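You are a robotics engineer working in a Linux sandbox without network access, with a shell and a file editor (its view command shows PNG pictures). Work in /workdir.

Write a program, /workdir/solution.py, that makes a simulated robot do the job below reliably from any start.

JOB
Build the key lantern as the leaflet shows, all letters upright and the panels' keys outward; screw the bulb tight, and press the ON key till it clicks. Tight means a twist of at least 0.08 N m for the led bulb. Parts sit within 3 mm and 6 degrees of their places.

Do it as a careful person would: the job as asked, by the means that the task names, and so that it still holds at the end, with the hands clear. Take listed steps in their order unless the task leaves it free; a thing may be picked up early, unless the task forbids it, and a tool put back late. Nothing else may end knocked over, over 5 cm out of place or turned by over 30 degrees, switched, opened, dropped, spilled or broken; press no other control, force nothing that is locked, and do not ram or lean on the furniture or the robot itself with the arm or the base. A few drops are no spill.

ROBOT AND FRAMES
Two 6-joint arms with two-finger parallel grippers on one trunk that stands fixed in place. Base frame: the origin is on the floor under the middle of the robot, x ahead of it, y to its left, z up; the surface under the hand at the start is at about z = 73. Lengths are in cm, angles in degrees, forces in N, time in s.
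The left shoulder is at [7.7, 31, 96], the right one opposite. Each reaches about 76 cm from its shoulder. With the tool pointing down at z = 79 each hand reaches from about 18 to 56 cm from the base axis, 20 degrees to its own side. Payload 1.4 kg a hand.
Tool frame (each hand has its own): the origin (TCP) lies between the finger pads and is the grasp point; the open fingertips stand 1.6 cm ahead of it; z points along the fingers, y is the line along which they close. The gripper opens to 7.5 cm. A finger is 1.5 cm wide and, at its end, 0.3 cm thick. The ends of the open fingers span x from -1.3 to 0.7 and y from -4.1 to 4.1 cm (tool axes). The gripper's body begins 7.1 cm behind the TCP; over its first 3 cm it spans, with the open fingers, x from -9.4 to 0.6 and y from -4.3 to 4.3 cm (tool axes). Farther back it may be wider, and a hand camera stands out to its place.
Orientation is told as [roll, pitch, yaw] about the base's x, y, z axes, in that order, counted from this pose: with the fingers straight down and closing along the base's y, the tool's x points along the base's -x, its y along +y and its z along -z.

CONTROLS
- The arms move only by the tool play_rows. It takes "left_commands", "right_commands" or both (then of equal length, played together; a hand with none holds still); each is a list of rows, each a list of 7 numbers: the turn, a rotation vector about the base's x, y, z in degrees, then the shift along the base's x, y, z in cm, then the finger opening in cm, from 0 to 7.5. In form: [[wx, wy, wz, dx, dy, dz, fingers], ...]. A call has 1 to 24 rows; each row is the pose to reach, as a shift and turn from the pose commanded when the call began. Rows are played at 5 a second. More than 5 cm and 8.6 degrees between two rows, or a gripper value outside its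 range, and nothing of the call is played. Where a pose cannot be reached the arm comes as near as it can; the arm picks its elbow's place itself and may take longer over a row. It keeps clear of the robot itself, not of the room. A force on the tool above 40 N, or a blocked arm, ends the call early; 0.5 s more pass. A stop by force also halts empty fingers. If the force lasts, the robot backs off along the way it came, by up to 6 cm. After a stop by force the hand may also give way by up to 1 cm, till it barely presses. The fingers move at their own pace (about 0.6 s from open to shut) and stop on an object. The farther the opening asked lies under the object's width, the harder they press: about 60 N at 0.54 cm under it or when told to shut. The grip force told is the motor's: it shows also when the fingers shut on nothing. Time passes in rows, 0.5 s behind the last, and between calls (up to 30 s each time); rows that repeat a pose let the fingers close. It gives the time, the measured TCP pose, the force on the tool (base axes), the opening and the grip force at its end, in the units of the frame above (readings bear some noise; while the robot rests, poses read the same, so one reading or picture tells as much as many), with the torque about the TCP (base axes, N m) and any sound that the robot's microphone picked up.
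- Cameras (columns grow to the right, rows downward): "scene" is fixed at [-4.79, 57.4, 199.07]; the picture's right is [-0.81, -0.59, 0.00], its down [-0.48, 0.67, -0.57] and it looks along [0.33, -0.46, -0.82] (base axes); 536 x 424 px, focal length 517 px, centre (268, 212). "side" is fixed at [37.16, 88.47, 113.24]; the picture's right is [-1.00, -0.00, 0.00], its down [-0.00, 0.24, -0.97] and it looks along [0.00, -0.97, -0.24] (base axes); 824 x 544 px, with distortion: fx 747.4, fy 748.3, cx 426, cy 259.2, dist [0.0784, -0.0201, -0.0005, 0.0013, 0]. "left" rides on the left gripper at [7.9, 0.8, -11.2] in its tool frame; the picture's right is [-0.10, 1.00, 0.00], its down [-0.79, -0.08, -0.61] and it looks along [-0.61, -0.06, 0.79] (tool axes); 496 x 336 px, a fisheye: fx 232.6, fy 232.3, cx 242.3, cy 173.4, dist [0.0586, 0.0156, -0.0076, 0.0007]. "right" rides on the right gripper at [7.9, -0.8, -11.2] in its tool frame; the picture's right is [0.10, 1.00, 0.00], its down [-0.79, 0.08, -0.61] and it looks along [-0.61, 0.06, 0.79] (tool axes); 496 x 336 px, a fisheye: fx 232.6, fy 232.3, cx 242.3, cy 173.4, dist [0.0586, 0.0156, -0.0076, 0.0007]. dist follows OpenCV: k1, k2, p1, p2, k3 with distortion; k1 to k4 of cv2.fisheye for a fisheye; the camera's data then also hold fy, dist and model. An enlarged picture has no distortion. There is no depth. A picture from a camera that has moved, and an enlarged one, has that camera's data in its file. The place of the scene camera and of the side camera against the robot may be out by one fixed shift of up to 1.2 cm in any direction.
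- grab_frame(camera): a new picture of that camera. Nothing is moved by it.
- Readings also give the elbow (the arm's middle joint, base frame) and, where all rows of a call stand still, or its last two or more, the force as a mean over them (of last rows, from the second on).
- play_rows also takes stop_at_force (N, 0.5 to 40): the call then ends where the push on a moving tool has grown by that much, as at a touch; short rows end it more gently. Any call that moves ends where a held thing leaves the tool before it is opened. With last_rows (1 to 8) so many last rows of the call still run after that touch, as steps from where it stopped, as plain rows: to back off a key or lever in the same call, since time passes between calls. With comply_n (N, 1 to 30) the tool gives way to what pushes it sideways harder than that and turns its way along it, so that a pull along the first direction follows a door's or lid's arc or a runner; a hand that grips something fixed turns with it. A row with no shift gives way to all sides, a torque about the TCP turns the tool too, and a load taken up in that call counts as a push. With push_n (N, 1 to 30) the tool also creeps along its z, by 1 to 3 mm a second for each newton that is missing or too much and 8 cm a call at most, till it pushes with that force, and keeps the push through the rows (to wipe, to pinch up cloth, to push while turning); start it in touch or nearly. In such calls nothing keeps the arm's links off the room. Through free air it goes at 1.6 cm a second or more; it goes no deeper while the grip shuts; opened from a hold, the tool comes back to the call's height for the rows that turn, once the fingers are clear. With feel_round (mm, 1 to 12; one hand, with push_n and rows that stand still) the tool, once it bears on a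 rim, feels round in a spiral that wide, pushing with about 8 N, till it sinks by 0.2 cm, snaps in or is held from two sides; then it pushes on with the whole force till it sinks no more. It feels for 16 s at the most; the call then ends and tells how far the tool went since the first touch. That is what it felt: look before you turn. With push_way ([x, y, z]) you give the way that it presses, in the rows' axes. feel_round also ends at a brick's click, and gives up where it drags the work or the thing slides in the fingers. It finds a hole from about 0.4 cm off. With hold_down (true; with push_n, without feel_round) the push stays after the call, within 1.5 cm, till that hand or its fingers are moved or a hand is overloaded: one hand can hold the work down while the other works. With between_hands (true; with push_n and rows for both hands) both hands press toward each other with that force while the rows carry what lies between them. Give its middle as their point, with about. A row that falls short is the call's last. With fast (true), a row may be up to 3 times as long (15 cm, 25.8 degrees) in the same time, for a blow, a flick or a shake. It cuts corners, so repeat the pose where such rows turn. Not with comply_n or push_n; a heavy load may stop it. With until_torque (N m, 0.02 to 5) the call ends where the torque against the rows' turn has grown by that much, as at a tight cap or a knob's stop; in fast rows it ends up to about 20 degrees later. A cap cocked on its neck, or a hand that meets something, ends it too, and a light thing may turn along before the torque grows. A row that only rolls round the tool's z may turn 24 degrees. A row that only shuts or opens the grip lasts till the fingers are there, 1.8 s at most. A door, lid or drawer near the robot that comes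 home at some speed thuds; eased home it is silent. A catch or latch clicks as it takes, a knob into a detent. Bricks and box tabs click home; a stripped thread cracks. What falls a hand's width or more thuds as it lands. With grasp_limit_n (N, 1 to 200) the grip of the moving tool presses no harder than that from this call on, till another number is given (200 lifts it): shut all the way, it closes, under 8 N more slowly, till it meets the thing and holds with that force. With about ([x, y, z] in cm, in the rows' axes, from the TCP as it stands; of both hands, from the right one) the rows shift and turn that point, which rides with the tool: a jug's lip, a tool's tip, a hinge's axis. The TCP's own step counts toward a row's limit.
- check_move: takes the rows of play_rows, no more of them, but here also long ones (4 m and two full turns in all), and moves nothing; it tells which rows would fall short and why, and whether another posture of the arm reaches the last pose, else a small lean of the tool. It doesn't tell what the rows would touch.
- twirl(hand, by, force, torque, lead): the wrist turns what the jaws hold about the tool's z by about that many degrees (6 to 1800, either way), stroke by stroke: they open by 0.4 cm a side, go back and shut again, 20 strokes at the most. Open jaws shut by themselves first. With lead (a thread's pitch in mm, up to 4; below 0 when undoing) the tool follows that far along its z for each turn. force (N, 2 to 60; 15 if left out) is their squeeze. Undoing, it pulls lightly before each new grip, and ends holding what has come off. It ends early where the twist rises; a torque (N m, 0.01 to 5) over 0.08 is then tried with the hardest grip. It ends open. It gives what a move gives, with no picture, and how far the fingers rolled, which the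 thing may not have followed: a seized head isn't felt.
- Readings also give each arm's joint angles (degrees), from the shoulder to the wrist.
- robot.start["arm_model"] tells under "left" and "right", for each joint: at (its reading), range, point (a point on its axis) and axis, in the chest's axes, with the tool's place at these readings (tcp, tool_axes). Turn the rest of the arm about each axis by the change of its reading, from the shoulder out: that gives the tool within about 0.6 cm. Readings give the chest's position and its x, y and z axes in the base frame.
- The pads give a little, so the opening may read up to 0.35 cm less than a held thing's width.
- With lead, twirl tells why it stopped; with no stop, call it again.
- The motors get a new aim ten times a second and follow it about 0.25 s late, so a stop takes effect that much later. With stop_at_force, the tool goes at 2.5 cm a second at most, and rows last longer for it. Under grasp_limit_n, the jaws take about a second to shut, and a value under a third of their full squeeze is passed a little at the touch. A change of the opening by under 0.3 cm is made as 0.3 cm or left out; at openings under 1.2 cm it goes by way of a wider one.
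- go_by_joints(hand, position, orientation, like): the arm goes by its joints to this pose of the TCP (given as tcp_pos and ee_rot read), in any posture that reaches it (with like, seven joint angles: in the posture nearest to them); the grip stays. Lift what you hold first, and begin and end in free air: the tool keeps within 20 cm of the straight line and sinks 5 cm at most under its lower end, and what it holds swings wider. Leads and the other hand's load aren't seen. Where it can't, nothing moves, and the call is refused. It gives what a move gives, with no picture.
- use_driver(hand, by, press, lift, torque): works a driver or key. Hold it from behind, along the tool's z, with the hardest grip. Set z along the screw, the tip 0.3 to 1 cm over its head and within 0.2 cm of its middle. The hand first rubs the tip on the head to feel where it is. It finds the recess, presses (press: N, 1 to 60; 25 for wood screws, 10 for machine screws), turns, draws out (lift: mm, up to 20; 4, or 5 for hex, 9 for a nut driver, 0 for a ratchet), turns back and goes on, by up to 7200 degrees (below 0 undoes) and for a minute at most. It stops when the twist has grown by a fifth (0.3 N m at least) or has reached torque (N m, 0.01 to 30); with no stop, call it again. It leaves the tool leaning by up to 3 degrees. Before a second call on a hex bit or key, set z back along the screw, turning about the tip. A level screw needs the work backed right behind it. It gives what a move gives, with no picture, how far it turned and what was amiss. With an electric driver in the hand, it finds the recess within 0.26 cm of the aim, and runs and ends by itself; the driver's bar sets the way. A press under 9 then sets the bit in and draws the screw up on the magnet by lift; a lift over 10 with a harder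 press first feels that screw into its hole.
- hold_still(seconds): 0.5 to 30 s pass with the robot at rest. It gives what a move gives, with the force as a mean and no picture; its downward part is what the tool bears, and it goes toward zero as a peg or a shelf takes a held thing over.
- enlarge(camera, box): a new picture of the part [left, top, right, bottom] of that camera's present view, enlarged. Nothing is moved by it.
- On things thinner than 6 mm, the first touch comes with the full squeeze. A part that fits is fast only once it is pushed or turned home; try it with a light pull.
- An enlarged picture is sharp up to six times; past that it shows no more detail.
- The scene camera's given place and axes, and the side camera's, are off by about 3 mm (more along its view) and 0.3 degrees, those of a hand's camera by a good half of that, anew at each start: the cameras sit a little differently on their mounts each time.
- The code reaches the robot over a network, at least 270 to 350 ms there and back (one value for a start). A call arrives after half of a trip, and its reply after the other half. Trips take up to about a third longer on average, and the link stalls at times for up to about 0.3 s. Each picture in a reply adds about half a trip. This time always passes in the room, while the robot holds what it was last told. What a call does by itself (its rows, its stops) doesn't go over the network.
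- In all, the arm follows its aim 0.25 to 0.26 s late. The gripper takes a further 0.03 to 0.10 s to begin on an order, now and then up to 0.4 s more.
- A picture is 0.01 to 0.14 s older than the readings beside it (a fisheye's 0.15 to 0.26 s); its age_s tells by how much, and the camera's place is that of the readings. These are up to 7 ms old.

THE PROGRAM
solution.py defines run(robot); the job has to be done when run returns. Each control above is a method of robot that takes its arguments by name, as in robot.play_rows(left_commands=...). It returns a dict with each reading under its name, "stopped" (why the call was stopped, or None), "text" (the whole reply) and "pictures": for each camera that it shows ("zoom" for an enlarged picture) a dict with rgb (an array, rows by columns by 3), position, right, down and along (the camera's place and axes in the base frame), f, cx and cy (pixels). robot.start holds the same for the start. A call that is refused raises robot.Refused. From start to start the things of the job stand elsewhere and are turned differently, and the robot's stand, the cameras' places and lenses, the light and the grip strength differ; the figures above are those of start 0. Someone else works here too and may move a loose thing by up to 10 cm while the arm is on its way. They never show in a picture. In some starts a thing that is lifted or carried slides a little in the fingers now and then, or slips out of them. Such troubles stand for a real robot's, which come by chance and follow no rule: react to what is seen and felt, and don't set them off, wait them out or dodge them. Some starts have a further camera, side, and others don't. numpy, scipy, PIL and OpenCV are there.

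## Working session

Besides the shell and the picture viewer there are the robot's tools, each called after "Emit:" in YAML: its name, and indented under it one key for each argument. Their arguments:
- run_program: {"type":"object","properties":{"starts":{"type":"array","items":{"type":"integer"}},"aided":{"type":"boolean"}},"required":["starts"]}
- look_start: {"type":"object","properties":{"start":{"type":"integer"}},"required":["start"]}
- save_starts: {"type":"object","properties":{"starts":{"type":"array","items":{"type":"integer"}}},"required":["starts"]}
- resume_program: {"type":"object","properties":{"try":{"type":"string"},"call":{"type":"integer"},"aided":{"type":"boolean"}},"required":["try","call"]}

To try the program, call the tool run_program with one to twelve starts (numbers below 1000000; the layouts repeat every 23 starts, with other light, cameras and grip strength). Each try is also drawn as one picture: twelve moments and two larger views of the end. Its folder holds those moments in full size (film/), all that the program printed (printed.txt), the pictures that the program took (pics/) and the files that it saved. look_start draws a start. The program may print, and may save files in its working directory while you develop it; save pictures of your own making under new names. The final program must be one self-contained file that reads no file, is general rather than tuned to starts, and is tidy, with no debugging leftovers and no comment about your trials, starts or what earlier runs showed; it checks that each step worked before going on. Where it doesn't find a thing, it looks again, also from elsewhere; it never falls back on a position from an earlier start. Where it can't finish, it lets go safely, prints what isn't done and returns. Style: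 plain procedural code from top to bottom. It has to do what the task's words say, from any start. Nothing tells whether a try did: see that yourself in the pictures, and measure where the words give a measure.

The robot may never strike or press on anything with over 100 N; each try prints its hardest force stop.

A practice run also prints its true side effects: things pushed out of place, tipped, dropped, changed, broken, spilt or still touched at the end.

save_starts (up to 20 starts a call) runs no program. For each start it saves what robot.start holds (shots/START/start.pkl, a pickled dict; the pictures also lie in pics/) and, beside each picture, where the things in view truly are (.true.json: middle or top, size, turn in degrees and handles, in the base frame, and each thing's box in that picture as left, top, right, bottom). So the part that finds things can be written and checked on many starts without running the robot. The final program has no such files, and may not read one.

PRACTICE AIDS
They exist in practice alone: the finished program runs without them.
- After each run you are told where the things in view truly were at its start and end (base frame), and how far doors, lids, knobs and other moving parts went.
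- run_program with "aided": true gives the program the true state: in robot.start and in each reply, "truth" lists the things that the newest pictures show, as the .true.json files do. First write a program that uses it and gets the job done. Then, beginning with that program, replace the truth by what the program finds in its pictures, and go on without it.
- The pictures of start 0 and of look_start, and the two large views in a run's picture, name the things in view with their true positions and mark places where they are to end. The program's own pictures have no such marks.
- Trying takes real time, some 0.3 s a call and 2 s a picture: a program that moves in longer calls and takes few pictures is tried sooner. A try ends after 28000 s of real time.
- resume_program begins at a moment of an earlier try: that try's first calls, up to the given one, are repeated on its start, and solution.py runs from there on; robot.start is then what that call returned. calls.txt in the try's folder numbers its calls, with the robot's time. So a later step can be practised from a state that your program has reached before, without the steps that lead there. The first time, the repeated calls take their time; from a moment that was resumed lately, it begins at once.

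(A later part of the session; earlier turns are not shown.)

View /workdir/m.png

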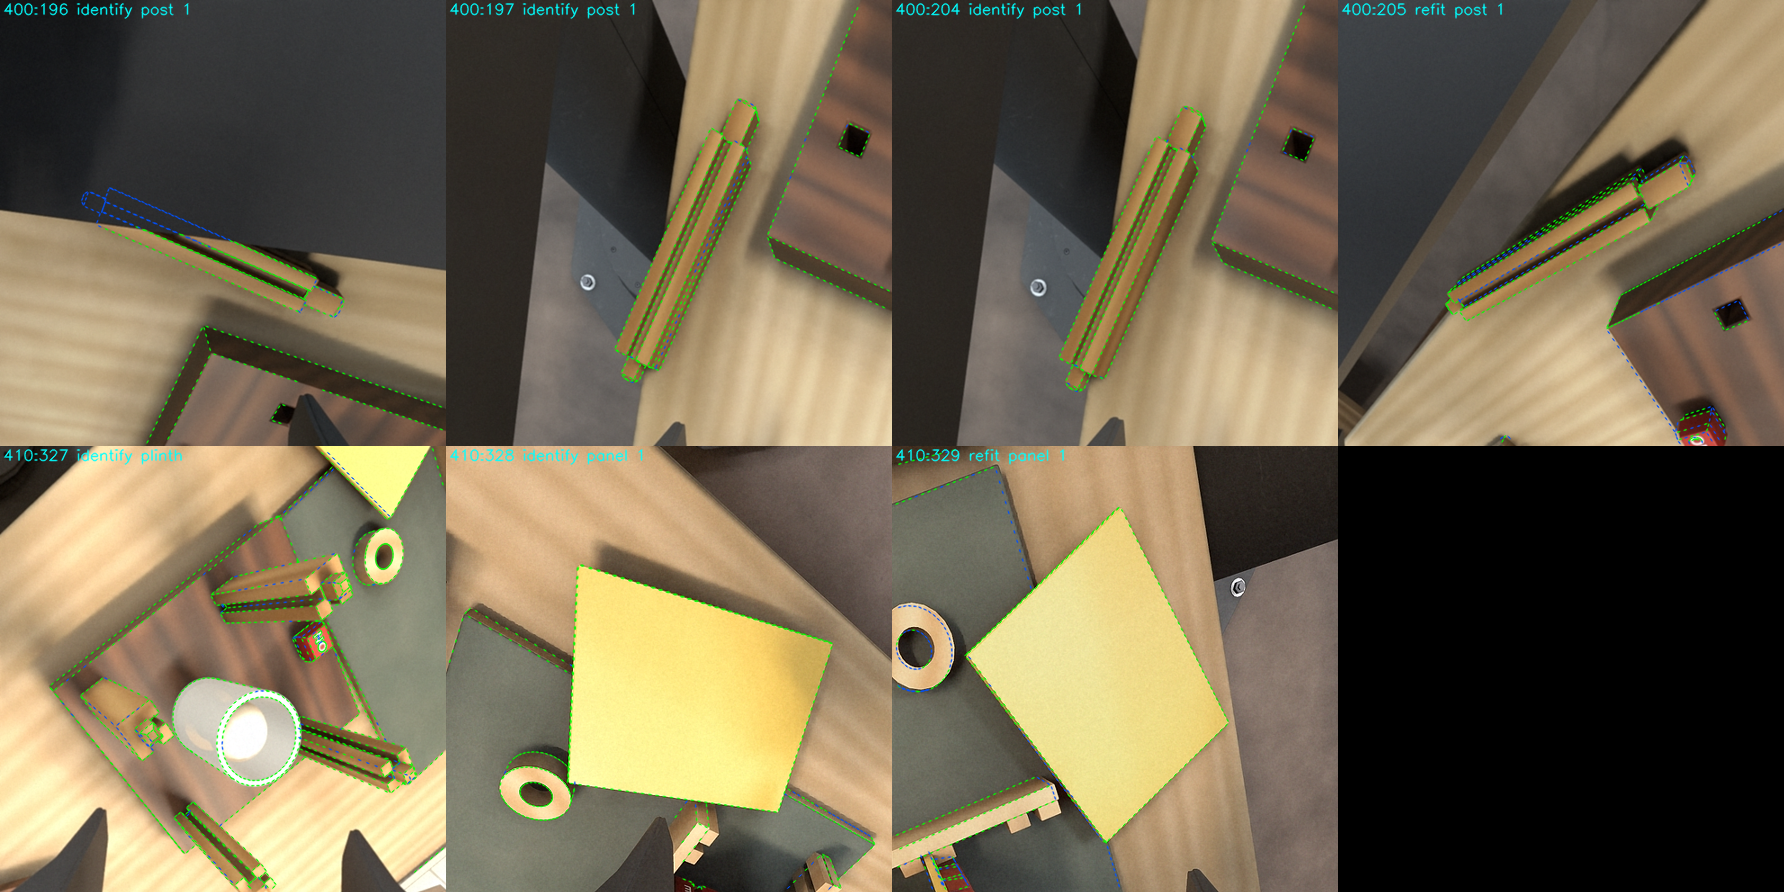

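```bash
cd /workdir; ls; wc -l src/*; cat src/95_job*
```

```text
all.txt
dev
drops.txt
m.png
m1.png
m2.png
pics
resume.txt
runs
shots
solution.py
solution_040.py
src
start0
    97 src/10_geometry.py
   217 src/20_shapes.py
    77 src/30_kinematics.py
   134 src/40_belief.py
   341 src/50_motion.py
   282 src/60_vision.py
   395 src/70_finding.py
   352 src/80_planning.py
   446 src/90_skills.py
   138 src/95_job.py
  2479 total

# ---------------------------------------------------------------- the job

FASTENINGS = {"keycap": press_key, "bulb": screw_bulb}


def clear_off(name):
    """Sets aside the loose things that lean on a thing."""
    scene = scene_of([(where(name), bounds) for bounds in SHAPES[name]["bounds"]])
    for other in LOOSE:
        if other != name and known(other) and world.parents[other] is None and 3 < tilt_of(where(other)) % 90 < 87:
            points = carry(where(other), skin(SHAPES[other]["bounds"]))
            points = points[points[:, 2] > ground(points, name) + 0.5]
            if other != "bulb" and clearance(points, 0.0, scene) < 0.3:
                report("leans", other, None, name)
                move(other, SEATS[other], direct=False)


def recover(name, afresh):
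    """After a mishap: looks for what a hand has lost, maybe puts a loose thing back, and looks anew at the step's things."""
    for hand in HANDS:
        for held in children(hand):
            if not gripping(hand, held):
                seats = [seat for seat in SEATS.get(kind(held), ()) if norm(offsets(held, seat)[:, :2], axis=1).max() < 1.2]
                assume(held, *(("plinth", seats[0]) if seats else world.notes["origin"]), 2, 0.2)
                examine(held)
            elif held in LOOSE and afresh:
                put_back(hand, held)
    for thing in dict.fromkeys([*world.notes["moved"][-1:], "plinth", name]):
        if world.parents.get(thing) not in HANDS:
            examine(thing)


def persist(step, name, *arguments):
    """Tries a step until it has worked, and recovers from each mishap."""
    patience, mishaps = 10, 0
    while True:
        try:
            if mishaps:
                patience -= 3
                recover(name, mishaps % 2 == 0)
                patience += 2
            return step(name, *arguments)
        except Trouble:
            report("TROUBLE", name, None, str(sys.exc_info()[1]))
            if patience < 3:
                raise
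            mishaps += 1


def at_site():
    off = inverse(world.notes.get("site", shift())) @ where("plinth")
    return norm(off[:3, 3]) < 1.5 and abs(yaw_of(off)) < 8


def place_plinth(name):
    """Moves the plinth to where the arms reach all its seats, unless it stands so already."""
    for _ in range(3):
        if world.parents[name] not in HANDS:
            if not at_site():
                world.notes["site"] = building_site()
            if at_site():
                return
            clear_off(name)
            take(name, plan_pick(name, world.notes["site"][None]))
        site = world.notes["site"]
        if free_places(name, shift(z=-TABLE) @ site[None], 0.3)[1][0]:
            put_down(world.parents[name], name, site, site)
        else:
            put_back(world.parents[name], name)


def install(name, seats):
    """Brings a part into one of some seats by as many moves as it takes, and fastens it."""
    for _ in range(6):
        seat = seat_of(name, seats)
        if seat is not None:
            assume(name, "plinth", seat if name not in FASTENINGS else world.poses[name], 0.4, 0.05)
            FASTENINGS.get(name, lambda: None)()
            world.placed[name] = seat
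            report("DONE", name)
            return
        if world.parents[name] not in HANDS:
            clear_off(name)
        hand = move(name, seats)
        if world.parents[name] == "plinth" and (glance(hand, name) < 0.5 or seat_of(name, seats) is None):
            examine(name)
        note("left", name, min(seats, key=lambda seat: np.abs(offsets(name, seat)).max()))
    raise Trouble(f"the {name} does not stay in its place")


def survey(_):
    """Finds all things, and looks closely how each lies."""
    find([*STANDING, *LOOSE])
    for name in ("plinth", *LOOSE):
        examine(name)
    read_posts()
    read_panels()


def build():
    fill_racks()
    persist(survey, "plinth")
    report("SURVEYED")
    assemble()


def assemble():
    for names in (["keycap"], ["bulb"], ["tube"], POSTS, PANELS, ["frame"], ["roof"]):
        if "bulb" not in world.placed:
            persist(place_plinth, "plinth")
            report("DONE", "plinth")
        seats = SEATS[kind(names[0])]
        if len(names) > 1:
            allowed = seats_allowed(names)
            for row, name in enumerate(names):
                allowed[row] &= [name not in world.placed or np.allclose(seat, world.placed[name]) for seat in seats]
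            order = least_pairing(direct_costs(names, where("plinth")[None])[0], allowed)[0]
        for row, name in enumerate(names):
            if name not in world.placed:
                persist(install, name, seats[[order[row]]] if len(names) > 1 else seats)


def run(robot):
    wake_up(robot)
    try:
        build()
    except Trouble as trouble:
        missing = [name for name in (*LOOSE, *POSTS, *PANELS) if name not in world.placed]
        print(f"Stopped: {trouble}. Not done: {', '.join(missing)}.")
    for hand in HANDS:
        try:
            for name in children(hand):
                if gripping(hand, name):
                    put_back(hand, name)
            park(hand)
        except Trouble as trouble:
            print(f"The {hand} hand is not clear: {trouble}.")
```

```bash
cd /workdir; python3 dev/build.py /tmp/s.py; cat dev/build.py; sed -n 1,560p /tmp/s.py
```

```text
undefined set() lines 2446 long 19
"""src/*.py -> solution.py without the development log"""
import ast,glob,re,sys,collections
text='\n\n'.join(open(f).read().strip('\n')+'\n' for f in sorted(glob.glob('/workdir/src/*.py')))
drop=set()
for n in ast.walk(ast.parse(text)):
    if isinstance(n,ast.Expr) and isinstance(n.value,ast.Call) and getattr(n.value.func,'id','') in('report','note'): drop|=set(range(n.lineno,n.end_lineno+1))
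    if isinstance(n,ast.FunctionDef) and n.name=='note': drop|=set(range(n.lineno,n.end_lineno+3))
text=''.join(l for i,l in enumerate(text.splitlines(True),1) if i not in drop)
tree=ast.parse(text); open(sys.argv[1] if len(sys.argv)>1 else '/workdir/solution.py','w').write(text)
loads=collections.Counter(n.id for n in ast.walk(tree) if isinstance(n,ast.Name) and isinstance(n.ctx,ast.Load))
for n in tree.body:
    names=[n.name] if isinstance(n,(ast.FunctionDef,ast.ClassDef)) else [m.id for m in ast.walk(n) if isinstance(m,ast.Name) and isinstance(m.ctx,ast.Store)] if isinstance(n,ast.Assign) else []
    for m in names:
        if not loads[m] and m!='run': print('unused',m)
    if isinstance(n,ast.FunctionDef):
        L={m.id for m in ast.walk(n) if isinstance(m,ast.Name) and isinstance(m.ctx,ast.Load)}
        S={m.id for m in ast.walk(n) if isinstance(m,ast.Name) and isinstance(m.ctx,ast.Store)}|{a.arg for a in n.args.args}|{h.name for h in ast.walk(n) if isinstance(h,ast.ExceptHandler) and h.name}
        if S-L-{'_'}: print('unused in',n.name,S-L-{'_'})
import builtins
known={n.id for n in ast.walk(tree) if isinstance(n,ast.Name) and isinstance(n.ctx,ast.Store)}|{n.name for n in ast.walk(tree) if isinstance(n,(ast.FunctionDef,ast.ClassDef,ast.ExceptHandler))}|{n.arg for n in ast.walk(tree) if isinstance(n,ast.arg)}|{(a.asname or a.name) for n in ast.walk(tree) if isinstance(n,(ast.Import,ast.ImportFrom)) for a in n.names}|set(dir(builtins))
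print('undefined',set(loads)-known,'lines',text.count('\n'),'long',sum(len(l)>130 for l in text.splitlines()))
"""Builds the key lantern and presses its ON key.

Lengths are in cm and angles in degrees. A pose is a 4 x 4 matrix, and a twist is a small turn (radians)
and shift. The hand cameras match edge models of the parts. One Kalman filter holds the parts' poses and
the errors of the arms, so every picture also calibrates the arm that took it.
"""
import itertools
from types import SimpleNamespace

import cv2
import numpy as np
from scipy.spatial import ConvexHull
from scipy.spatial.transform import Rotation

cv2.setNumThreads(1)
norm = np.linalg.norm
random = np.random.default_rng(0)
HANDS = ("left", "right")
OTHER = {"left": "right", "right": "left"}
TABLE = 73.0


class Trouble(Exception):
    """A step did not work."""


# ---------------------------------------------------------------- poses (all take arrays as well)

def shift(x=0.0, y=0.0, z=0.0):
    steps = np.stack(np.broadcast_arrays(x, y, z), -1)
    poses = np.tile(np.eye(4), steps.shape[:-1] + (1, 1))
    poses[..., :3, 3] = steps
    return poses


def turn(x=0.0, y=0.0, z=0.0):
    vectors = np.radians(np.stack(np.broadcast_arrays(x, y, z), -1))
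    poses = np.tile(np.eye(4), vectors.shape[:-1] + (1, 1))
    poses[..., :3, :3] = Rotation.from_rotvec(vectors.reshape(-1, 3)).as_matrix().reshape(vectors.shape + (3,))
    return poses


def turn_of(poses):
    """The rotation vectors of poses."""
    matrices = poses[..., :3, :3]
    return Rotation.from_matrix(matrices.reshape(-1, 3, 3)).as_rotvec(degrees=True).reshape(matrices.shape[:-1])


def inverse(poses):
    return np.linalg.inv(poses)


def products(*factors):
    """Every product of one pose from each factor."""
    result = np.eye(4)[None]
    for factor in factors:
        result = (result[:, None] @ np.reshape(factor, (1, -1, 4, 4))).reshape(-1, 4, 4)
    return result


def carry(poses, points):
    return np.asarray(points, float) @ np.swapaxes(poses[..., :3, :3], -1, -2) + poses[..., None, :3, 3]


def unit(vectors):
    return vectors / np.maximum(norm(vectors, axis=-1, keepdims=True), 1e-9)


def twisted(twist):
    return shift(*twist[3:]) @ turn(*np.degrees(twist[:3]))


def adjoint(pose):
    """Maps a twist in the pose's own frame to the frame that the pose is given in."""
    axes = pose[:3, :3]
    return np.block([[axes, np.zeros((3, 3))], [np.cross(pose[:3, 3], axes.T).T, axes]])


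def yaw_of(pose):
    return np.degrees(np.arctan2(pose[1, 0] - pose[0, 1], pose[0, 0] + pose[1, 1]))


def tilt_of(poses):
    return np.degrees(np.arccos(np.clip(poses[..., 2, 2], -1, 1)))


def between(start, end, shares):
    """Poses on the straight way from start to end."""
    shares = np.asarray(shares, float)
    poses = turn(*np.outer(turn_of(end @ inverse(start)), shares)) @ start
    poses[:, :3, 3] = start[:3, 3] + np.outer(shares, end[:3, 3] - start[:3, 3])
    return poses


QUARTERS = turn(z=[0, 90, 180, 270])
DOWN = turn(y=180)


# ---------------------------------------------------------------- shapes
# A shape holds lists of: lines (sharp edges), cones and balls (round outlines), hulls (what hides things),
# bounds (what a hand must not hit) and spots (points of a known colour).

def shape(*parts, **own):
    keys = ("lines", "cones", "balls", "hulls", "bounds", "spots")
    return {key: [item for part in parts + (own,) for item in part.get(key, [])] for key in keys}


def oblong(width, depth, z, x=0.0, y=0.0):
    return np.array([[x + a * width / 2, y + b * depth / 2, z] for a, b in ((1, 1), (-1, 1), (-1, -1), (1, -1))])


def square(side, z, x=0.0, y=0.0):
    return oblong(side, side, z, x, y)


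def circle(radius, z, x=0.0, y=0.0, count=24):
    angles = np.linspace(0, 2 * np.pi, count, endpoint=False)
    return np.c_[x + radius * np.cos(angles), y + radius * np.sin(angles), np.full(count, z)]


def wires(*rings):
    """The edges round each ring and from each ring to the next."""
    pairs = [(ring, np.roll(ring, 1, 0)) for ring in rings] + list(zip(rings, rings[1:]))
    return {"lines": [line for pair in pairs for line in np.stack(pair, 1)]}


def hull(*rings):
    return {"hulls": [np.unique(ConvexHull(np.concatenate(rings)).equations.round(6), axis=0)]}


def bound(*rings, rounded=False):
    low, high = np.concatenate(rings).min(0), np.concatenate(rings).max(0)
    half = (high - low) / 2
    return {"bounds": [np.r_[low + half, (0, 0, half[2], half[0]) if rounded else (*half, 0)]]}


def block(*rings):
    return shape(wires(*rings), hull(*rings), bound(*rings))


def lathe(*profile, x=0.0, y=0.0, rims=True):
    """A convex turned body from (radius, z) pairs."""
    rings = [circle(radius, z, x, y) for radius, z in profile]
    return shape(*[wires(ring) for ring in rings if rims], hull(*rings), bound(*rings, rounded=True),
                 cones=[(x, y, *low, *high) for low, high in zip(profile, profile[1:])])


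def spots(colour, weight, *points):
    return {"spots": [(colour, weight, np.concatenate(points))]}


def around(ring, count=3):
    """Points spread along a ring's sides."""
    return np.concatenate([ring + share * (np.roll(ring, 1, 0) - ring) for share in np.arange(count) / count])


def plinth_shape(width=14.0, depth=17.2, height=3.0, hole=1.06, bore=0.71, socket=1.3, socket_top=2.22,
                 collar=2.16, collar_top=0.8, chamfer=0.2, housing=1.5, housing_top=0.5, stem=0.5, stem_top=0.95):
    top = oblong(width, depth, 0, 0, -1.6)
    return shape(
        block(top - (0, 0, height), top), *[wires(square(hole, 0, x, y)) for x, y, _ in square(10, 0)],
        lathe((collar, 0), (collar, collar_top - chamfer), (collar - chamfer, collar_top)),
        lathe((socket, collar_top), (socket, socket_top)), wires(circle(bore, socket_top)),
        block(square(housing, 0, *SWITCH), square(housing, housing_top, *SWITCH)),
        block(square(stem, housing_top, *SWITCH), square(stem, stem_top, *SWITCH)),
        spots("walnut", 0.7, around(oblong(12.5, 15.5, 0, 0, -1.6), 5), around(square(7, 0))),
        spots("white", 0.3, circle(1, socket_top, count=8)),
        spots("walnut", -0.5, around(oblong(17, 20.2, -1.5, 0, -1.6), 5)))


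def board_shape(width=25.0, depth=24.0, height=0.9):
    return shape(block(oblong(width, depth, -height), oblong(width, depth, 0)),
                 spots("green", 1, around(oblong(23.5, 22.5, 0), 10)),
                 spots("green", -1, around(oblong(27, 26, 0), 10)))


def post_board_shape(length=21.0, width=2.8, height=2.1, y=8.73):
    rack = oblong(length, width, height, 0, y)
    return shape(board_shape(), block(rack * (1, 1, 0), rack), spots("green", -0.6, around(rack, 6)),
                 spots("green", 0.3, around(oblong(18, 3, 0, 0, 3), 5)))


def panel_board_shape(span=5.03, rail=0.74, length=18.9, height=3.0, x=7.5, y=-6.0, ring=1.6, bore=0.73, top=1.43):
    rails = [oblong(rail, length, height, -5 + side * span) for side in (-1, 1)]
    sheets = [oblong(7, 0, z, -5, row) for row in PANEL_ROWS for z in (9, 10.5)]
    return shape(board_shape(), *[block(rail * (1, 1, 0), rail) for rail in rails],
                 lathe((ring, 0), (ring, top), x=x, y=y), wires(circle(bore, top, x, y)),
                 spots("yellow", 0.7, *sheets), spots("green", -0.3, circle(1.2, top, x, y, 8)))


def post_shape(side=1.8, height=11.2, groove=0.49, floor=0.37, peg=0.71, peg_top=12.33, tip=0.35, chamfer=0.19,
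               tenon=1.0, tenon_end=-2.0):
    """The origin is at the foot of the body, and the grooves face +x and +y."""
    s, g, f = side / 2, groove / 2, floor
    section = np.array([(-s, -s, 0), (s, -s, 0), (s, -g, 0), (f, -g, 0), (f, g, 0), (s, g, 0), (s, s, 0),
                        (g, s, 0), (g, f, 0), (-g, f, 0), (-g, s, 0), (-s, s, 0)])
    pieces = [(-s, f, -s, f), (-s, s, -s, -g), (-s, -g, -s, s), (g, s, g, s)]
    return shape(
        wires(section, section + (0, 0, height)), bound(section, section + (0, 0, height)),
        *[hull(list(itertools.product(piece[:2], piece[2:], (0, height)))) for piece in pieces],
        block(square(peg, height), square(peg, peg_top - chamfer), square(tip, peg_top)),
        block(square(tenon - 2 * chamfer, tenon_end), square(tenon, tenon_end + chamfer), square(tenon, 0)),
        spots("beech", 1, np.outer(np.arange(-1.7, 12.3, 0.8), (0, 0, 1)), *[square(1.1, z) for z in (0.5, 5.5, 10.7)]),
        spots("beech", -1, *[square(4.4, z) for z in (1, 5, 10)], np.outer((-3, -2.6, -2.3, 12.6, 12.9, 13.3), (0, 0, 1))))


def panel_shape(width=9.1, height=11.0, thick=0.41, pitch=1.92, row=1.71, key=1.745, face=1.325, rise=0.965):
    """The origin is at the middle of the lower edge, and the keys face -y."""
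    def rim(beyond):
        return carry(turn(x=90), around(oblong(width + 2 * beyond, height + 2 * beyond, 0, 0, height / 2), 8))

    keys = [carry(shift((i - 1.5) * pitch, -thick / 2, row + j * pitch) @ turn(x=90), [square(key, 0), square(face, rise)])
            for i in range(4) for j in range(4)]
    return shape(block(oblong(width, thick, 0), oblong(width, thick, height)), bound(*np.concatenate(keys)),
                 *[shape(wires(*rings), hull(*rings)) for rings in keys],
                 spots("yellow", 1, rim(-0.3), oblong(6, 0, 9.5), oblong(2, 0, 9.5)), spots("yellow", -0.7, rim(0.4), rim(1)))


def frame_shape(side=12.6, height=1.18, window=7.2, hole=0.78):
    bar = oblong(side, (side - window) / 2, 0, 0, (side + window) / 4)
    bars = [carry(quarter, [bar, bar + (0, 0, height)]) for quarter in QUARTERS]
    return shape(wires(square(side, 0), square(side, height)), wires(square(window, 0), square(window, height)),
                 *[wires(square(hole, height, x, y)) for x, y, _ in square(10, 0)],
                 *[shape(hull(*rings), bound(*rings)) for rings in bars],
                 spots("walnut", 1, around(square(11.5, height), 5), around(square(8.3, height), 4)),
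                 spots("walnut", -0.5, around(square(4.5, 0.6))), spots("walnut", -0.5, around(square(15, 0.6), 5)))


def roof_shape(side=8.24, edge=0.34, top=7.63, height=0.67, plug=7.0, depth=0.7, stem=0.5, neck=1.5, knob=0.9, crown=2.6):
    """The origin is under the plate, where it rests on the frame."""
    return shape(block(square(side, 0), square(side, edge), square(top, height)),
                 block(square(plug, -depth), square(plug, 0)), lathe((stem, height), (stem, neck)),
                 lathe((knob, neck), (knob, crown - 0.2), (knob - 0.2, crown)),
                 spots("beech", 0.5, around(square(6.8, height), 4), around(square(4, height))),
                 spots("brass", 0.5, circle(0.5, 2, count=8)), spots("beech", -0.4, around(square(10, 0), 4)),
                 spots("brass", -0.5, circle(2, 1, count=8)))


def tube_shape(outer=2.5, inner=2.2, height=8.0):
    """The origin is at the middle."""
    ends = (-height / 2, height / 2)
    return shape(lathe(*[(outer, z) for z in ends]), *[wires(circle(inner, z)) for z in ends],
                 spots("white", 1, *[circle(2.2, z, count=8) for z in (-3.6, -1.2, 1.2, 3.6)]),
                 spots("white", -0.8, *[circle(4.2, z, count=8) for z in (-5.2, 0, 5.2)]))


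def bulb_shape(globe=1.75, waist=1.3, waist_z=-1.25, neck=0.72, neck_z=-2.48, base=0.66, base_z=-3.73, tip=0.3, end=-4.05):
    """The origin is at the middle of the globe, and the screw base points along -z."""
    rings = [circle(globe * np.cos(angle), globe * np.sin(angle), count=10) for angle in np.linspace(-1.2, 1.2, 5)]
    return shape(hull(*rings), bound(*rings, rounded=True), {"balls": [globe]},
                 lathe((neck, neck_z), (waist, waist_z), rims=False), wires(circle(neck, neck_z)),
                 lathe((tip, end), (base, base_z), (base, neck_z), rims=False), wires(circle(base, base_z)),
                 spots("white", 0.7, circle(1.2, 0, count=8), circle(0.5, 1.1, count=4)),
                 spots("white", 0.3, circle(0.3, -2.3, count=4)),
                 spots("white", -1, circle(3, 0, count=8), circle(1.5, 2.7, count=4), circle(2, -3, count=4)))


def keycap_shape(side=1.75, waist=0.92, top=1.485, height=1.37, mouth=0.85, tall=0.643, o_x=-0.313, o_wide=0.617,
                 n_x=0.328, n_wide=0.516, pen=0.124):
    """The origin is at the middle of the underside, and the word ON stands upright along +y."""
    a, b, c = n_wide / 2, tall / 2, n_wide / 2 - pen
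    letter_n = np.array([(-a, -b), (-c, -b), (-c, b - 0.2), (c, -b), (a, -b), (a, b), (c, b), (c, 0.2 - b), (-c, b), (-a, b)])
    letter_o = [circle(1, 0, count=12) * (o_wide / 2 - inset, b - inset, 0) + (o_x, 0, height) for inset in (0, pen)]
    return shape(block(square(side, 0), square(side, waist), square(top, height)), wires(square(mouth, 0)),
                 *[wires(ring) for ring in letter_o],
                 wires(np.c_[letter_n + (n_x, 0), np.full(10, height)]),
                 spots("red", 1, square(1.3, 0.2), square(1.1, 0.9), around(square(0.6, 0.5))),
                 spots("red", -1, circle(2, 0.7, count=8), square(2, -0.9), square(2, 2.3)))


def leaflet_shape(width=42.0, length=29.7):
    """The origin is at the middle of the lower edge, and the print faces -y."""
    sheet, low = oblong(width, 0.2, 0, 0, 0.1), [(x, 0, z) for x in (-1, 1) for z in (1, 3, 5, 7, 9)]
    return shape(wires(np.r_[sheet[2:], sheet[:1:-1] + (0, 0, length)]), hull(sheet, sheet + (0, 0, length)),
                 bound(sheet, sheet + (0, 3, length)),
                 spots("white", 1, np.linspace((-20, 0, 0.6), (20, 0, 0.6), 14), np.multiply(low, (20.3, 1, 1))),
                 spots("white", -1, np.linspace((-20, -1, -0.5), (20, -1, -0.5), 14), np.multiply(low, (22, 1, 1))))


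def hand_hulls(opening):
    """What the fingers and the palm hide, in the tool's frame."""
    x, z, thick = np.transpose([(0.75, 1.7, 0.4), (-0.55, 1.7, 0.4), (-1.4, 0.7, 0.6), (-4.8, -2.3, 1.9),
                                (0.75, -4.5, 2.8), (-7, -4.5, 2.8)])
    inner = np.full(len(x), opening / 2 - 0.12)
    sides = [hull(np.c_[x, side * inner, z], np.c_[x, side * (opening / 2 + thick), z]) for side in (-1, 1)]
    return shape(*sides, hull(*[oblong(10.4, max(opening + 5.8, 8.8), z, -4.4) for z in (-3.9, -14)]))["hulls"]


SWITCH = (0.0, -8.5)
PANEL_ROWS = (-8.1, -2.7, 2.7, 8.1)
POSTS = [f"post {number}" for number in range(1, 5)]
PANELS = [f"panel {number}" for number in range(1, 5)]
SHAPES = {"plinth": plinth_shape(), "post board": post_board_shape(), "panel board": panel_board_shape(),
          "keycap": keycap_shape(), "bulb": bulb_shape(), "tube": tube_shape(), "frame": frame_shape(),
          "roof": roof_shape(), "leaflet": leaflet_shape(),
          **dict.fromkeys(POSTS, post_shape()), **dict.fromkeys(PANELS, panel_shape())}
SUPPORTS = ("plinth", "post board", "panel board")
STANDING = (*SUPPORTS, "leaflet")
LOOSE = ("keycap", "bulb", "tube", "frame", "roof")
RACKED = (*POSTS, *PANELS)

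# The ways a thing can rest on a level top, and by how many degrees it may be tilted out of them.
RESTS = {"plinth": ([shift(z=3.2)], 0.1), "post board": ([shift(z=0.9)], 0.1), "panel board": ([shift(z=0.9)], 0.1),
         "leaflet": ([turn(x=-27)], 1), "frame": ([shift()], 3), "roof": ([shift(z=0.7), shift(z=2.2) @ turn(x=152)], 7),
         "keycap": ([shift(), shift(z=0.9) @ turn(x=90), shift(z=0.5) @ turn(x=35), shift(z=1.35) @ turn(x=180)], 9),
         "bulb": ([shift(z=1.75) @ turn(x=72), shift(z=4)], 12),
         "tube": ([shift(z=z) @ turn(x=tilt) for z, tilt in ((4, 0), (4.3, 30), (4, 60), (2.5, 90))], 10),
         **dict.fromkeys(POSTS, ([shift(z=0.9) @ turn(x=90)], 7)),
         **dict.fromkeys(PANELS, ([shift(z=0.2) @ turn(x=-90), shift(z=1.17) @ turn(x=90)], 6))}


def kind(name):
    return name.rstrip(" 1234")


# ---------------------------------------------------------------- the arms' build (the right mirrors the left)

LOWEST = np.array([-148, -88, 2, -88, 2, -118.0])
HIGHEST = np.array([173, 118, 175, 88, 178, 118.0])
UPPER_ARM, FOREARM, WRIST, TOOL = 26.4, (24.5, 6.0), 7.4, np.array([4.4, 0, 16.63])
SHOULDER = np.array([6, 30, 96.0])
STIFFNESS = np.array([80, 80, 80, 10, 10, 10.0])  # N m per radian
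MIRROR = {"left": np.eye(4), "right": np.diag([1.0, -1, 1, 1])}


def links(hand, joints):
    """The poses of upper arm, forearm, wrist and tool."""
    q = np.moveaxis(np.asarray(joints, float), -1, 0)
    upper = shift(*SHOULDER) @ turn(z=-q[0]) @ shift(2) @ turn(y=q[1])
    fore = upper @ shift(z=UPPER_ARM) @ turn(y=q[2] - 90)
    wrist = fore @ shift(FOREARM[0], 0, FOREARM[1]) @ turn(y=q[3] - 90)
    tool = wrist @ shift(z=-WRIST) @ turn(x=q[4] - 90) @ turn(z=q[5]) @ DOWN @ shift(*TOOL)
    return [MIRROR[hand] @ link @ MIRROR[hand] for link in (upper, fore, wrist, tool)]


def forward(hand, joints):
    return links(hand, joints)[-1]


def backward(hand, poses):
    """The joint angles for tool poses, and the room left before the arm is stretched (about in degrees)."""
    poses = MIRROR[hand] @ poses @ MIRROR[hand]
    axes = poses[..., :3, :3]
    x, y, z = np.moveaxis(poses[..., :3, 3] - axes @ TOOL - SHOULDER, -1, 0)
    heading = np.arctan2(y, x)
    cos, sin = np.cos(heading)[..., None], np.sin(heading)[..., None]
    ahead, aside = cos * axes[..., 0, :] + sin * axes[..., 1, :], cos * axes[..., 1, :] - sin * axes[..., 0, :]
    pitch = np.arctan2(-ahead[..., 2], -axes[..., 2, 2])
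    out, up = np.hypot(x, y) - 2 + WRIST * np.sin(pitch), z + WRIST * np.cos(pitch)
    reach, fore = np.hypot(out, up), np.hypot(*FOREARM)
    bend = np.arccos(np.clip((reach ** 2 - UPPER_ARM ** 2 - fore ** 2) / (2 * UPPER_ARM * fore), -1, 1))
    shoulder = np.arctan2(out, up) - np.arctan2(fore * np.sin(bend), UPPER_ARM + fore * np.cos(bend))
    elbow = bend + np.arctan2(FOREARM[1], FOREARM[0])
    joints = [-heading, shoulder, elbow, pitch + np.pi - shoulder - elbow, np.arccos(np.clip(-aside[..., 2], -1, 1)),
              np.arctan2(-aside[..., 0], aside[..., 1])]
    return np.degrees(np.stack(joints, -1)), 6 * (UPPER_ARM + fore - reach)


def jacobian(hand, joints):
    """The tool's twist in the base frame, about the base's origin, per degree of each joint."""
    poses = forward(hand, joints + np.r_[np.zeros((1, 6)), 0.001 * np.eye(6)])
    steps = poses[1:] @ inverse(poses[0])
    return np.c_[np.radians(turn_of(steps)), steps[:, :3, 3]].T / 0.001


def gravity(joints):
    """How the arm's weight loads each joint, roughly."""
    upper, fore, wrist = np.sin(np.radians(np.cumsum(joints[..., 1:4], -1) - (0, 13.8, 0))).T
    loads = np.zeros(np.shape(joints))
    loads[..., 3] = 0.15 * wrist * np.sin(np.radians(joints[..., 4]))
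    loads[..., 2] = loads[..., 3] + 0.45 * fore
    loads[..., 1] = loads[..., 2] + 0.8 * upper
    return loads


# Balls that fill the left arm, as (x, y, z, radius) in the frame of their link.
FINGER_BALLS = np.array([(x, radius, z, radius) for z, radius, row in (
    (1.42, 0.18, (-0.28, 0.1, 0.48)), (0.8, 0.28, (-0.85, -0.25, 0.38)), (0, 0.38, (-1.5, -0.6, 0.28)),
    (-1, 0.6, (-2.3, -1.1, 0.05)), (-2.2, 0.87, (-3.3, -1.8, -0.2)), (-3.6, 1.15, (-5.5, -3, -0.5)),
    (-5, 1.35, (-8.2, -5.7, -3.2, -0.7))) for x in row])
LINK_BALLS = [np.array(balls, float) for balls in (
    [(0, 0, z, 5) for z in (12, 19, 26)],
    [(x, 0, 6, 4.5) for x in (4, 10, 16)] + [(21, 0, 3, 4.5)],
    [(0, 0, 0, 4.5), (0, 0, -7.4, 4), (4.5, 0, -7.4, 3.4), (7, 0, -7.4, 3.4), (0, 0, -4, 4)],
    [(x, y, -6.6, 1.35) for x in (-8.2, -5.7, -3.2, -0.7) for y in (-3.1, -1, 1, 3.1)]
    + [(-4.4, 0, -10, 3.3), (-4.4, 0, -13, 3.3), (-8.3, 0, -9, 1.8), (9, 0.9, -12.5, 2.4)]
    + [(x, 0.3 + x / 15, -12.3, 1.2) for x in np.arange(-0.5, 7, 1.5)])]


def hand_balls(opening):
    return np.concatenate(LINK_BALLS[3:] + [(FINGER_BALLS + (0, opening / 2, 0, 0)) * (1, side, 1, 1) for side in (-1, 1)])


# ---------------------------------------------------------------- what the robot believes
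# Each node has a pose on its parent (None is the room, and a hand's name its tool). The filter's state holds
# a twist for each node and, for each arm, the errors of its joints (offset, sag under weight, slack) and
# a shift of the whole arm.

CAMERAS = {hand: f"{hand} camera" for hand in HANDS}
SLOTS = {hand: slice(21 * i, 21 * i + 21) for i, hand in enumerate(HANDS)}
SLOTS.update({name: slice(42 + 6 * i, 48 + 6 * i) for i, name in enumerate([*CAMERAS.values(), *SHAPES])})
SIZE = 42 + 6 * (len(SLOTS) - 2)
SLACK = np.array([0.17, 0.16, 0.16, 0.26, 0.24, 0.24])
BACKLASH = np.array([0.12, 0.08, 0.04, 0.02, 0.09, 0.07])

world = SimpleNamespace(robot=None, poses={}, parents={}, errors={}, covariance=None, arms={}, placed={}, notes={})


def joint_error(hand, joints):
    """What the true joint angles have over their readings, backlash aside."""
    offset, sag, slack = world.errors[hand][:18].reshape(3, 6)
    return offset + sag * gravity(joints) + slack


def joints_now(hand):
    arm = world.arms[hand]
    return arm.read + joint_error(hand, arm.read) - arm.side * BACKLASH


def base_of(hand):
    return shift(*world.errors[hand][18:])


def tool_at(hand, joints):
    return base_of(hand) @ forward(hand, joints)


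def where(name):
    """The pose of a node or a tool in the base frame."""
    if name is None:
        return np.eye(4)
    if name in HANDS:
        return tool_at(name, joints_now(name))
    return where(world.parents[name]) @ world.poses[name]


def sensitivity(name):
    """How the filter's state moves a node, as a twist in the base frame."""
    if name is not None and name not in HANDS:
        matrix = sensitivity(world.parents[name])
        matrix[:, SLOTS[name]] = adjoint(where(name))
        return matrix
    matrix = np.zeros((6, SIZE))
    if name in HANDS:
        moves = adjoint(base_of(name)) @ jacobian(name, joints_now(name))
        matrix[:, SLOTS[name]] = np.c_[moves, moves * gravity(world.arms[name].read), moves, np.eye(6)[:, 3:]]
    return matrix


def relative_sensitivity(name, other):
    """How the filter's state moves a node against another, as a twist in the node's own frame."""
    return adjoint(inverse(where(name))) @ (sensitivity(name) - sensitivity(other))


def correct(change):
    for hand in HANDS:
        world.errors[hand] = world.errors[hand] + change[SLOTS[hand]]
    for name in world.poses:
        world.poses[name] = world.poses[name] @ twisted(change[SLOTS[name]])


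def observe(rows, misfit, noise):
    """Updates the filter with a linear measurement."""
    gain = world.covariance @ rows.T @ np.linalg.inv(rows @ world.covariance @ rows.T + np.diag(np.square(noise)))
    world.covariance = world.covariance - gain @ rows @ world.covariance
    correct(gain @ misfit)


def loosen(name, angle, length, frame=None):
    """Adds doubt to a node's pose, about the axes of a frame (by default the base's axes at the node)."""
    pose = where(name)
    to_own = adjoint(inverse(pose) @ (shift(*pose[:3, 3]) if frame is None else frame))
    spread = np.r_[np.radians(angle) * np.ones(3), length * np.ones(3)]
    world.covariance[SLOTS[name], SLOTS[name]] += to_own * spread ** 2 @ to_own.T


def assume(name, parent, pose, angle, length, frame=None):
    """Starts a node afresh at a pose on its parent."""
    world.parents[name], world.poses[name] = parent, pose
    world.covariance[SLOTS[name], :] = world.covariance[:, SLOTS[name]] = 0
    loosen(name, angle, length, frame)


def forget(name):
    world.poses.pop(name, None)
    world.parents.pop(name, None)


def children(name):
    return [child for child in world.poses if world.parents[child] == name and child in SHAPES]


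def known(name):
    return name is None or name in HANDS or name in world.poses and known(world.parents[name])


def things():
    return [name for name in SHAPES if known(name)]


def middle_of(name):
    bounds = np.array(SHAPES[name]["bounds"])
    return carry(where(name), [(bounds[:, :3] + bounds[:, 3:6]).max(0) / 2 + (bounds[:, :3] - bounds[:, 3:6]).min(0) / 2])[0]


def size_of(name):
    """The radius of a ball round a thing."""
    return norm(carry(where(name), skin(SHAPES[name]["bounds"])) - middle_of(name), axis=1).max()


def snapshot():
    return dict(world.poses), dict(world.parents), dict(world.errors), world.covariance.copy()


def restore(saved):
    world.poses, world.parents, world.errors, world.covariance = (item.copy() for item in saved)


def renew_slack(hand, travel):
    """A joint that has travelled takes up its slack anew."""
    kept = np.exp(-travel / 12)
    world.errors[hand] = world.errors[hand] * np.r_[np.ones(12), kept, np.ones(3)]
    scale, index = np.ones(SIZE), np.arange(SIZE)[SLOTS[hand]][12:18]
    scale[index] = kept
    world.covariance *= np.outer(scale, scale)
    world.covariance[index, index] += (1 - kept ** 2) * SLACK ** 2


# ---------------------------------------------------------------- keeping clear

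ROOM = [(shift(), bounds) for bounds in (  # the table, the robot's trunk, its mast and its arms' feet
    (60, 0, TABLE - 10, 45, 100, 10, 0), (0, 0, 43, 18.5, 46, 43.5, 0), (-4, 0, 140, 0, 0, 60, 7),
    (6, 30, 90, 0, 0, 8, 5.5), (6, -30, 90, 0, 0, 8, 5.5))]
UNSEEN = [(shift(), (50, 0, 82, 25, 70, 9.5, 0))]  # where tall things may stand that have not been found


def load_of(hand):
    """The things that move with a hand."""
    held = children(hand)
    return held + [child for name in held for child in children(name)]


def arm_balls(hand, joints, opening):
    groups = LINK_BALLS[:3] + [hand_balls(opening)]
    centres = [carry(base_of(hand) @ link @ MIRROR[hand], balls[:, :3]) for link, balls in zip(links(hand, joints), groups)]
    return np.concatenate(centres, -2), np.concatenate(groups)[:, 3]


def obstacles(hand, skip=()):
    """All that an arm must not hit: the room, the things and the other arm (with no hand given, neither arm)."""
    items = ROOM + UNSEEN * (not all(map(known, STANDING)))
    for name in things():
        if name not in skip and not (hand and name in load_of(hand)):
            items += [(where(name), bounds) for bounds in SHAPES[name]["bounds"]]
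    if hand:
        other = OTHER[hand]
        centres, radii = arm_balls(other, joints_now(other), world.arms[other].width)
        items += [(shift(), (*centre, 0, 0, radius + 3, radius + 3)) for centre, radius in zip(centres, radii) if radius > 1.3]
    return scene_of(items)
```

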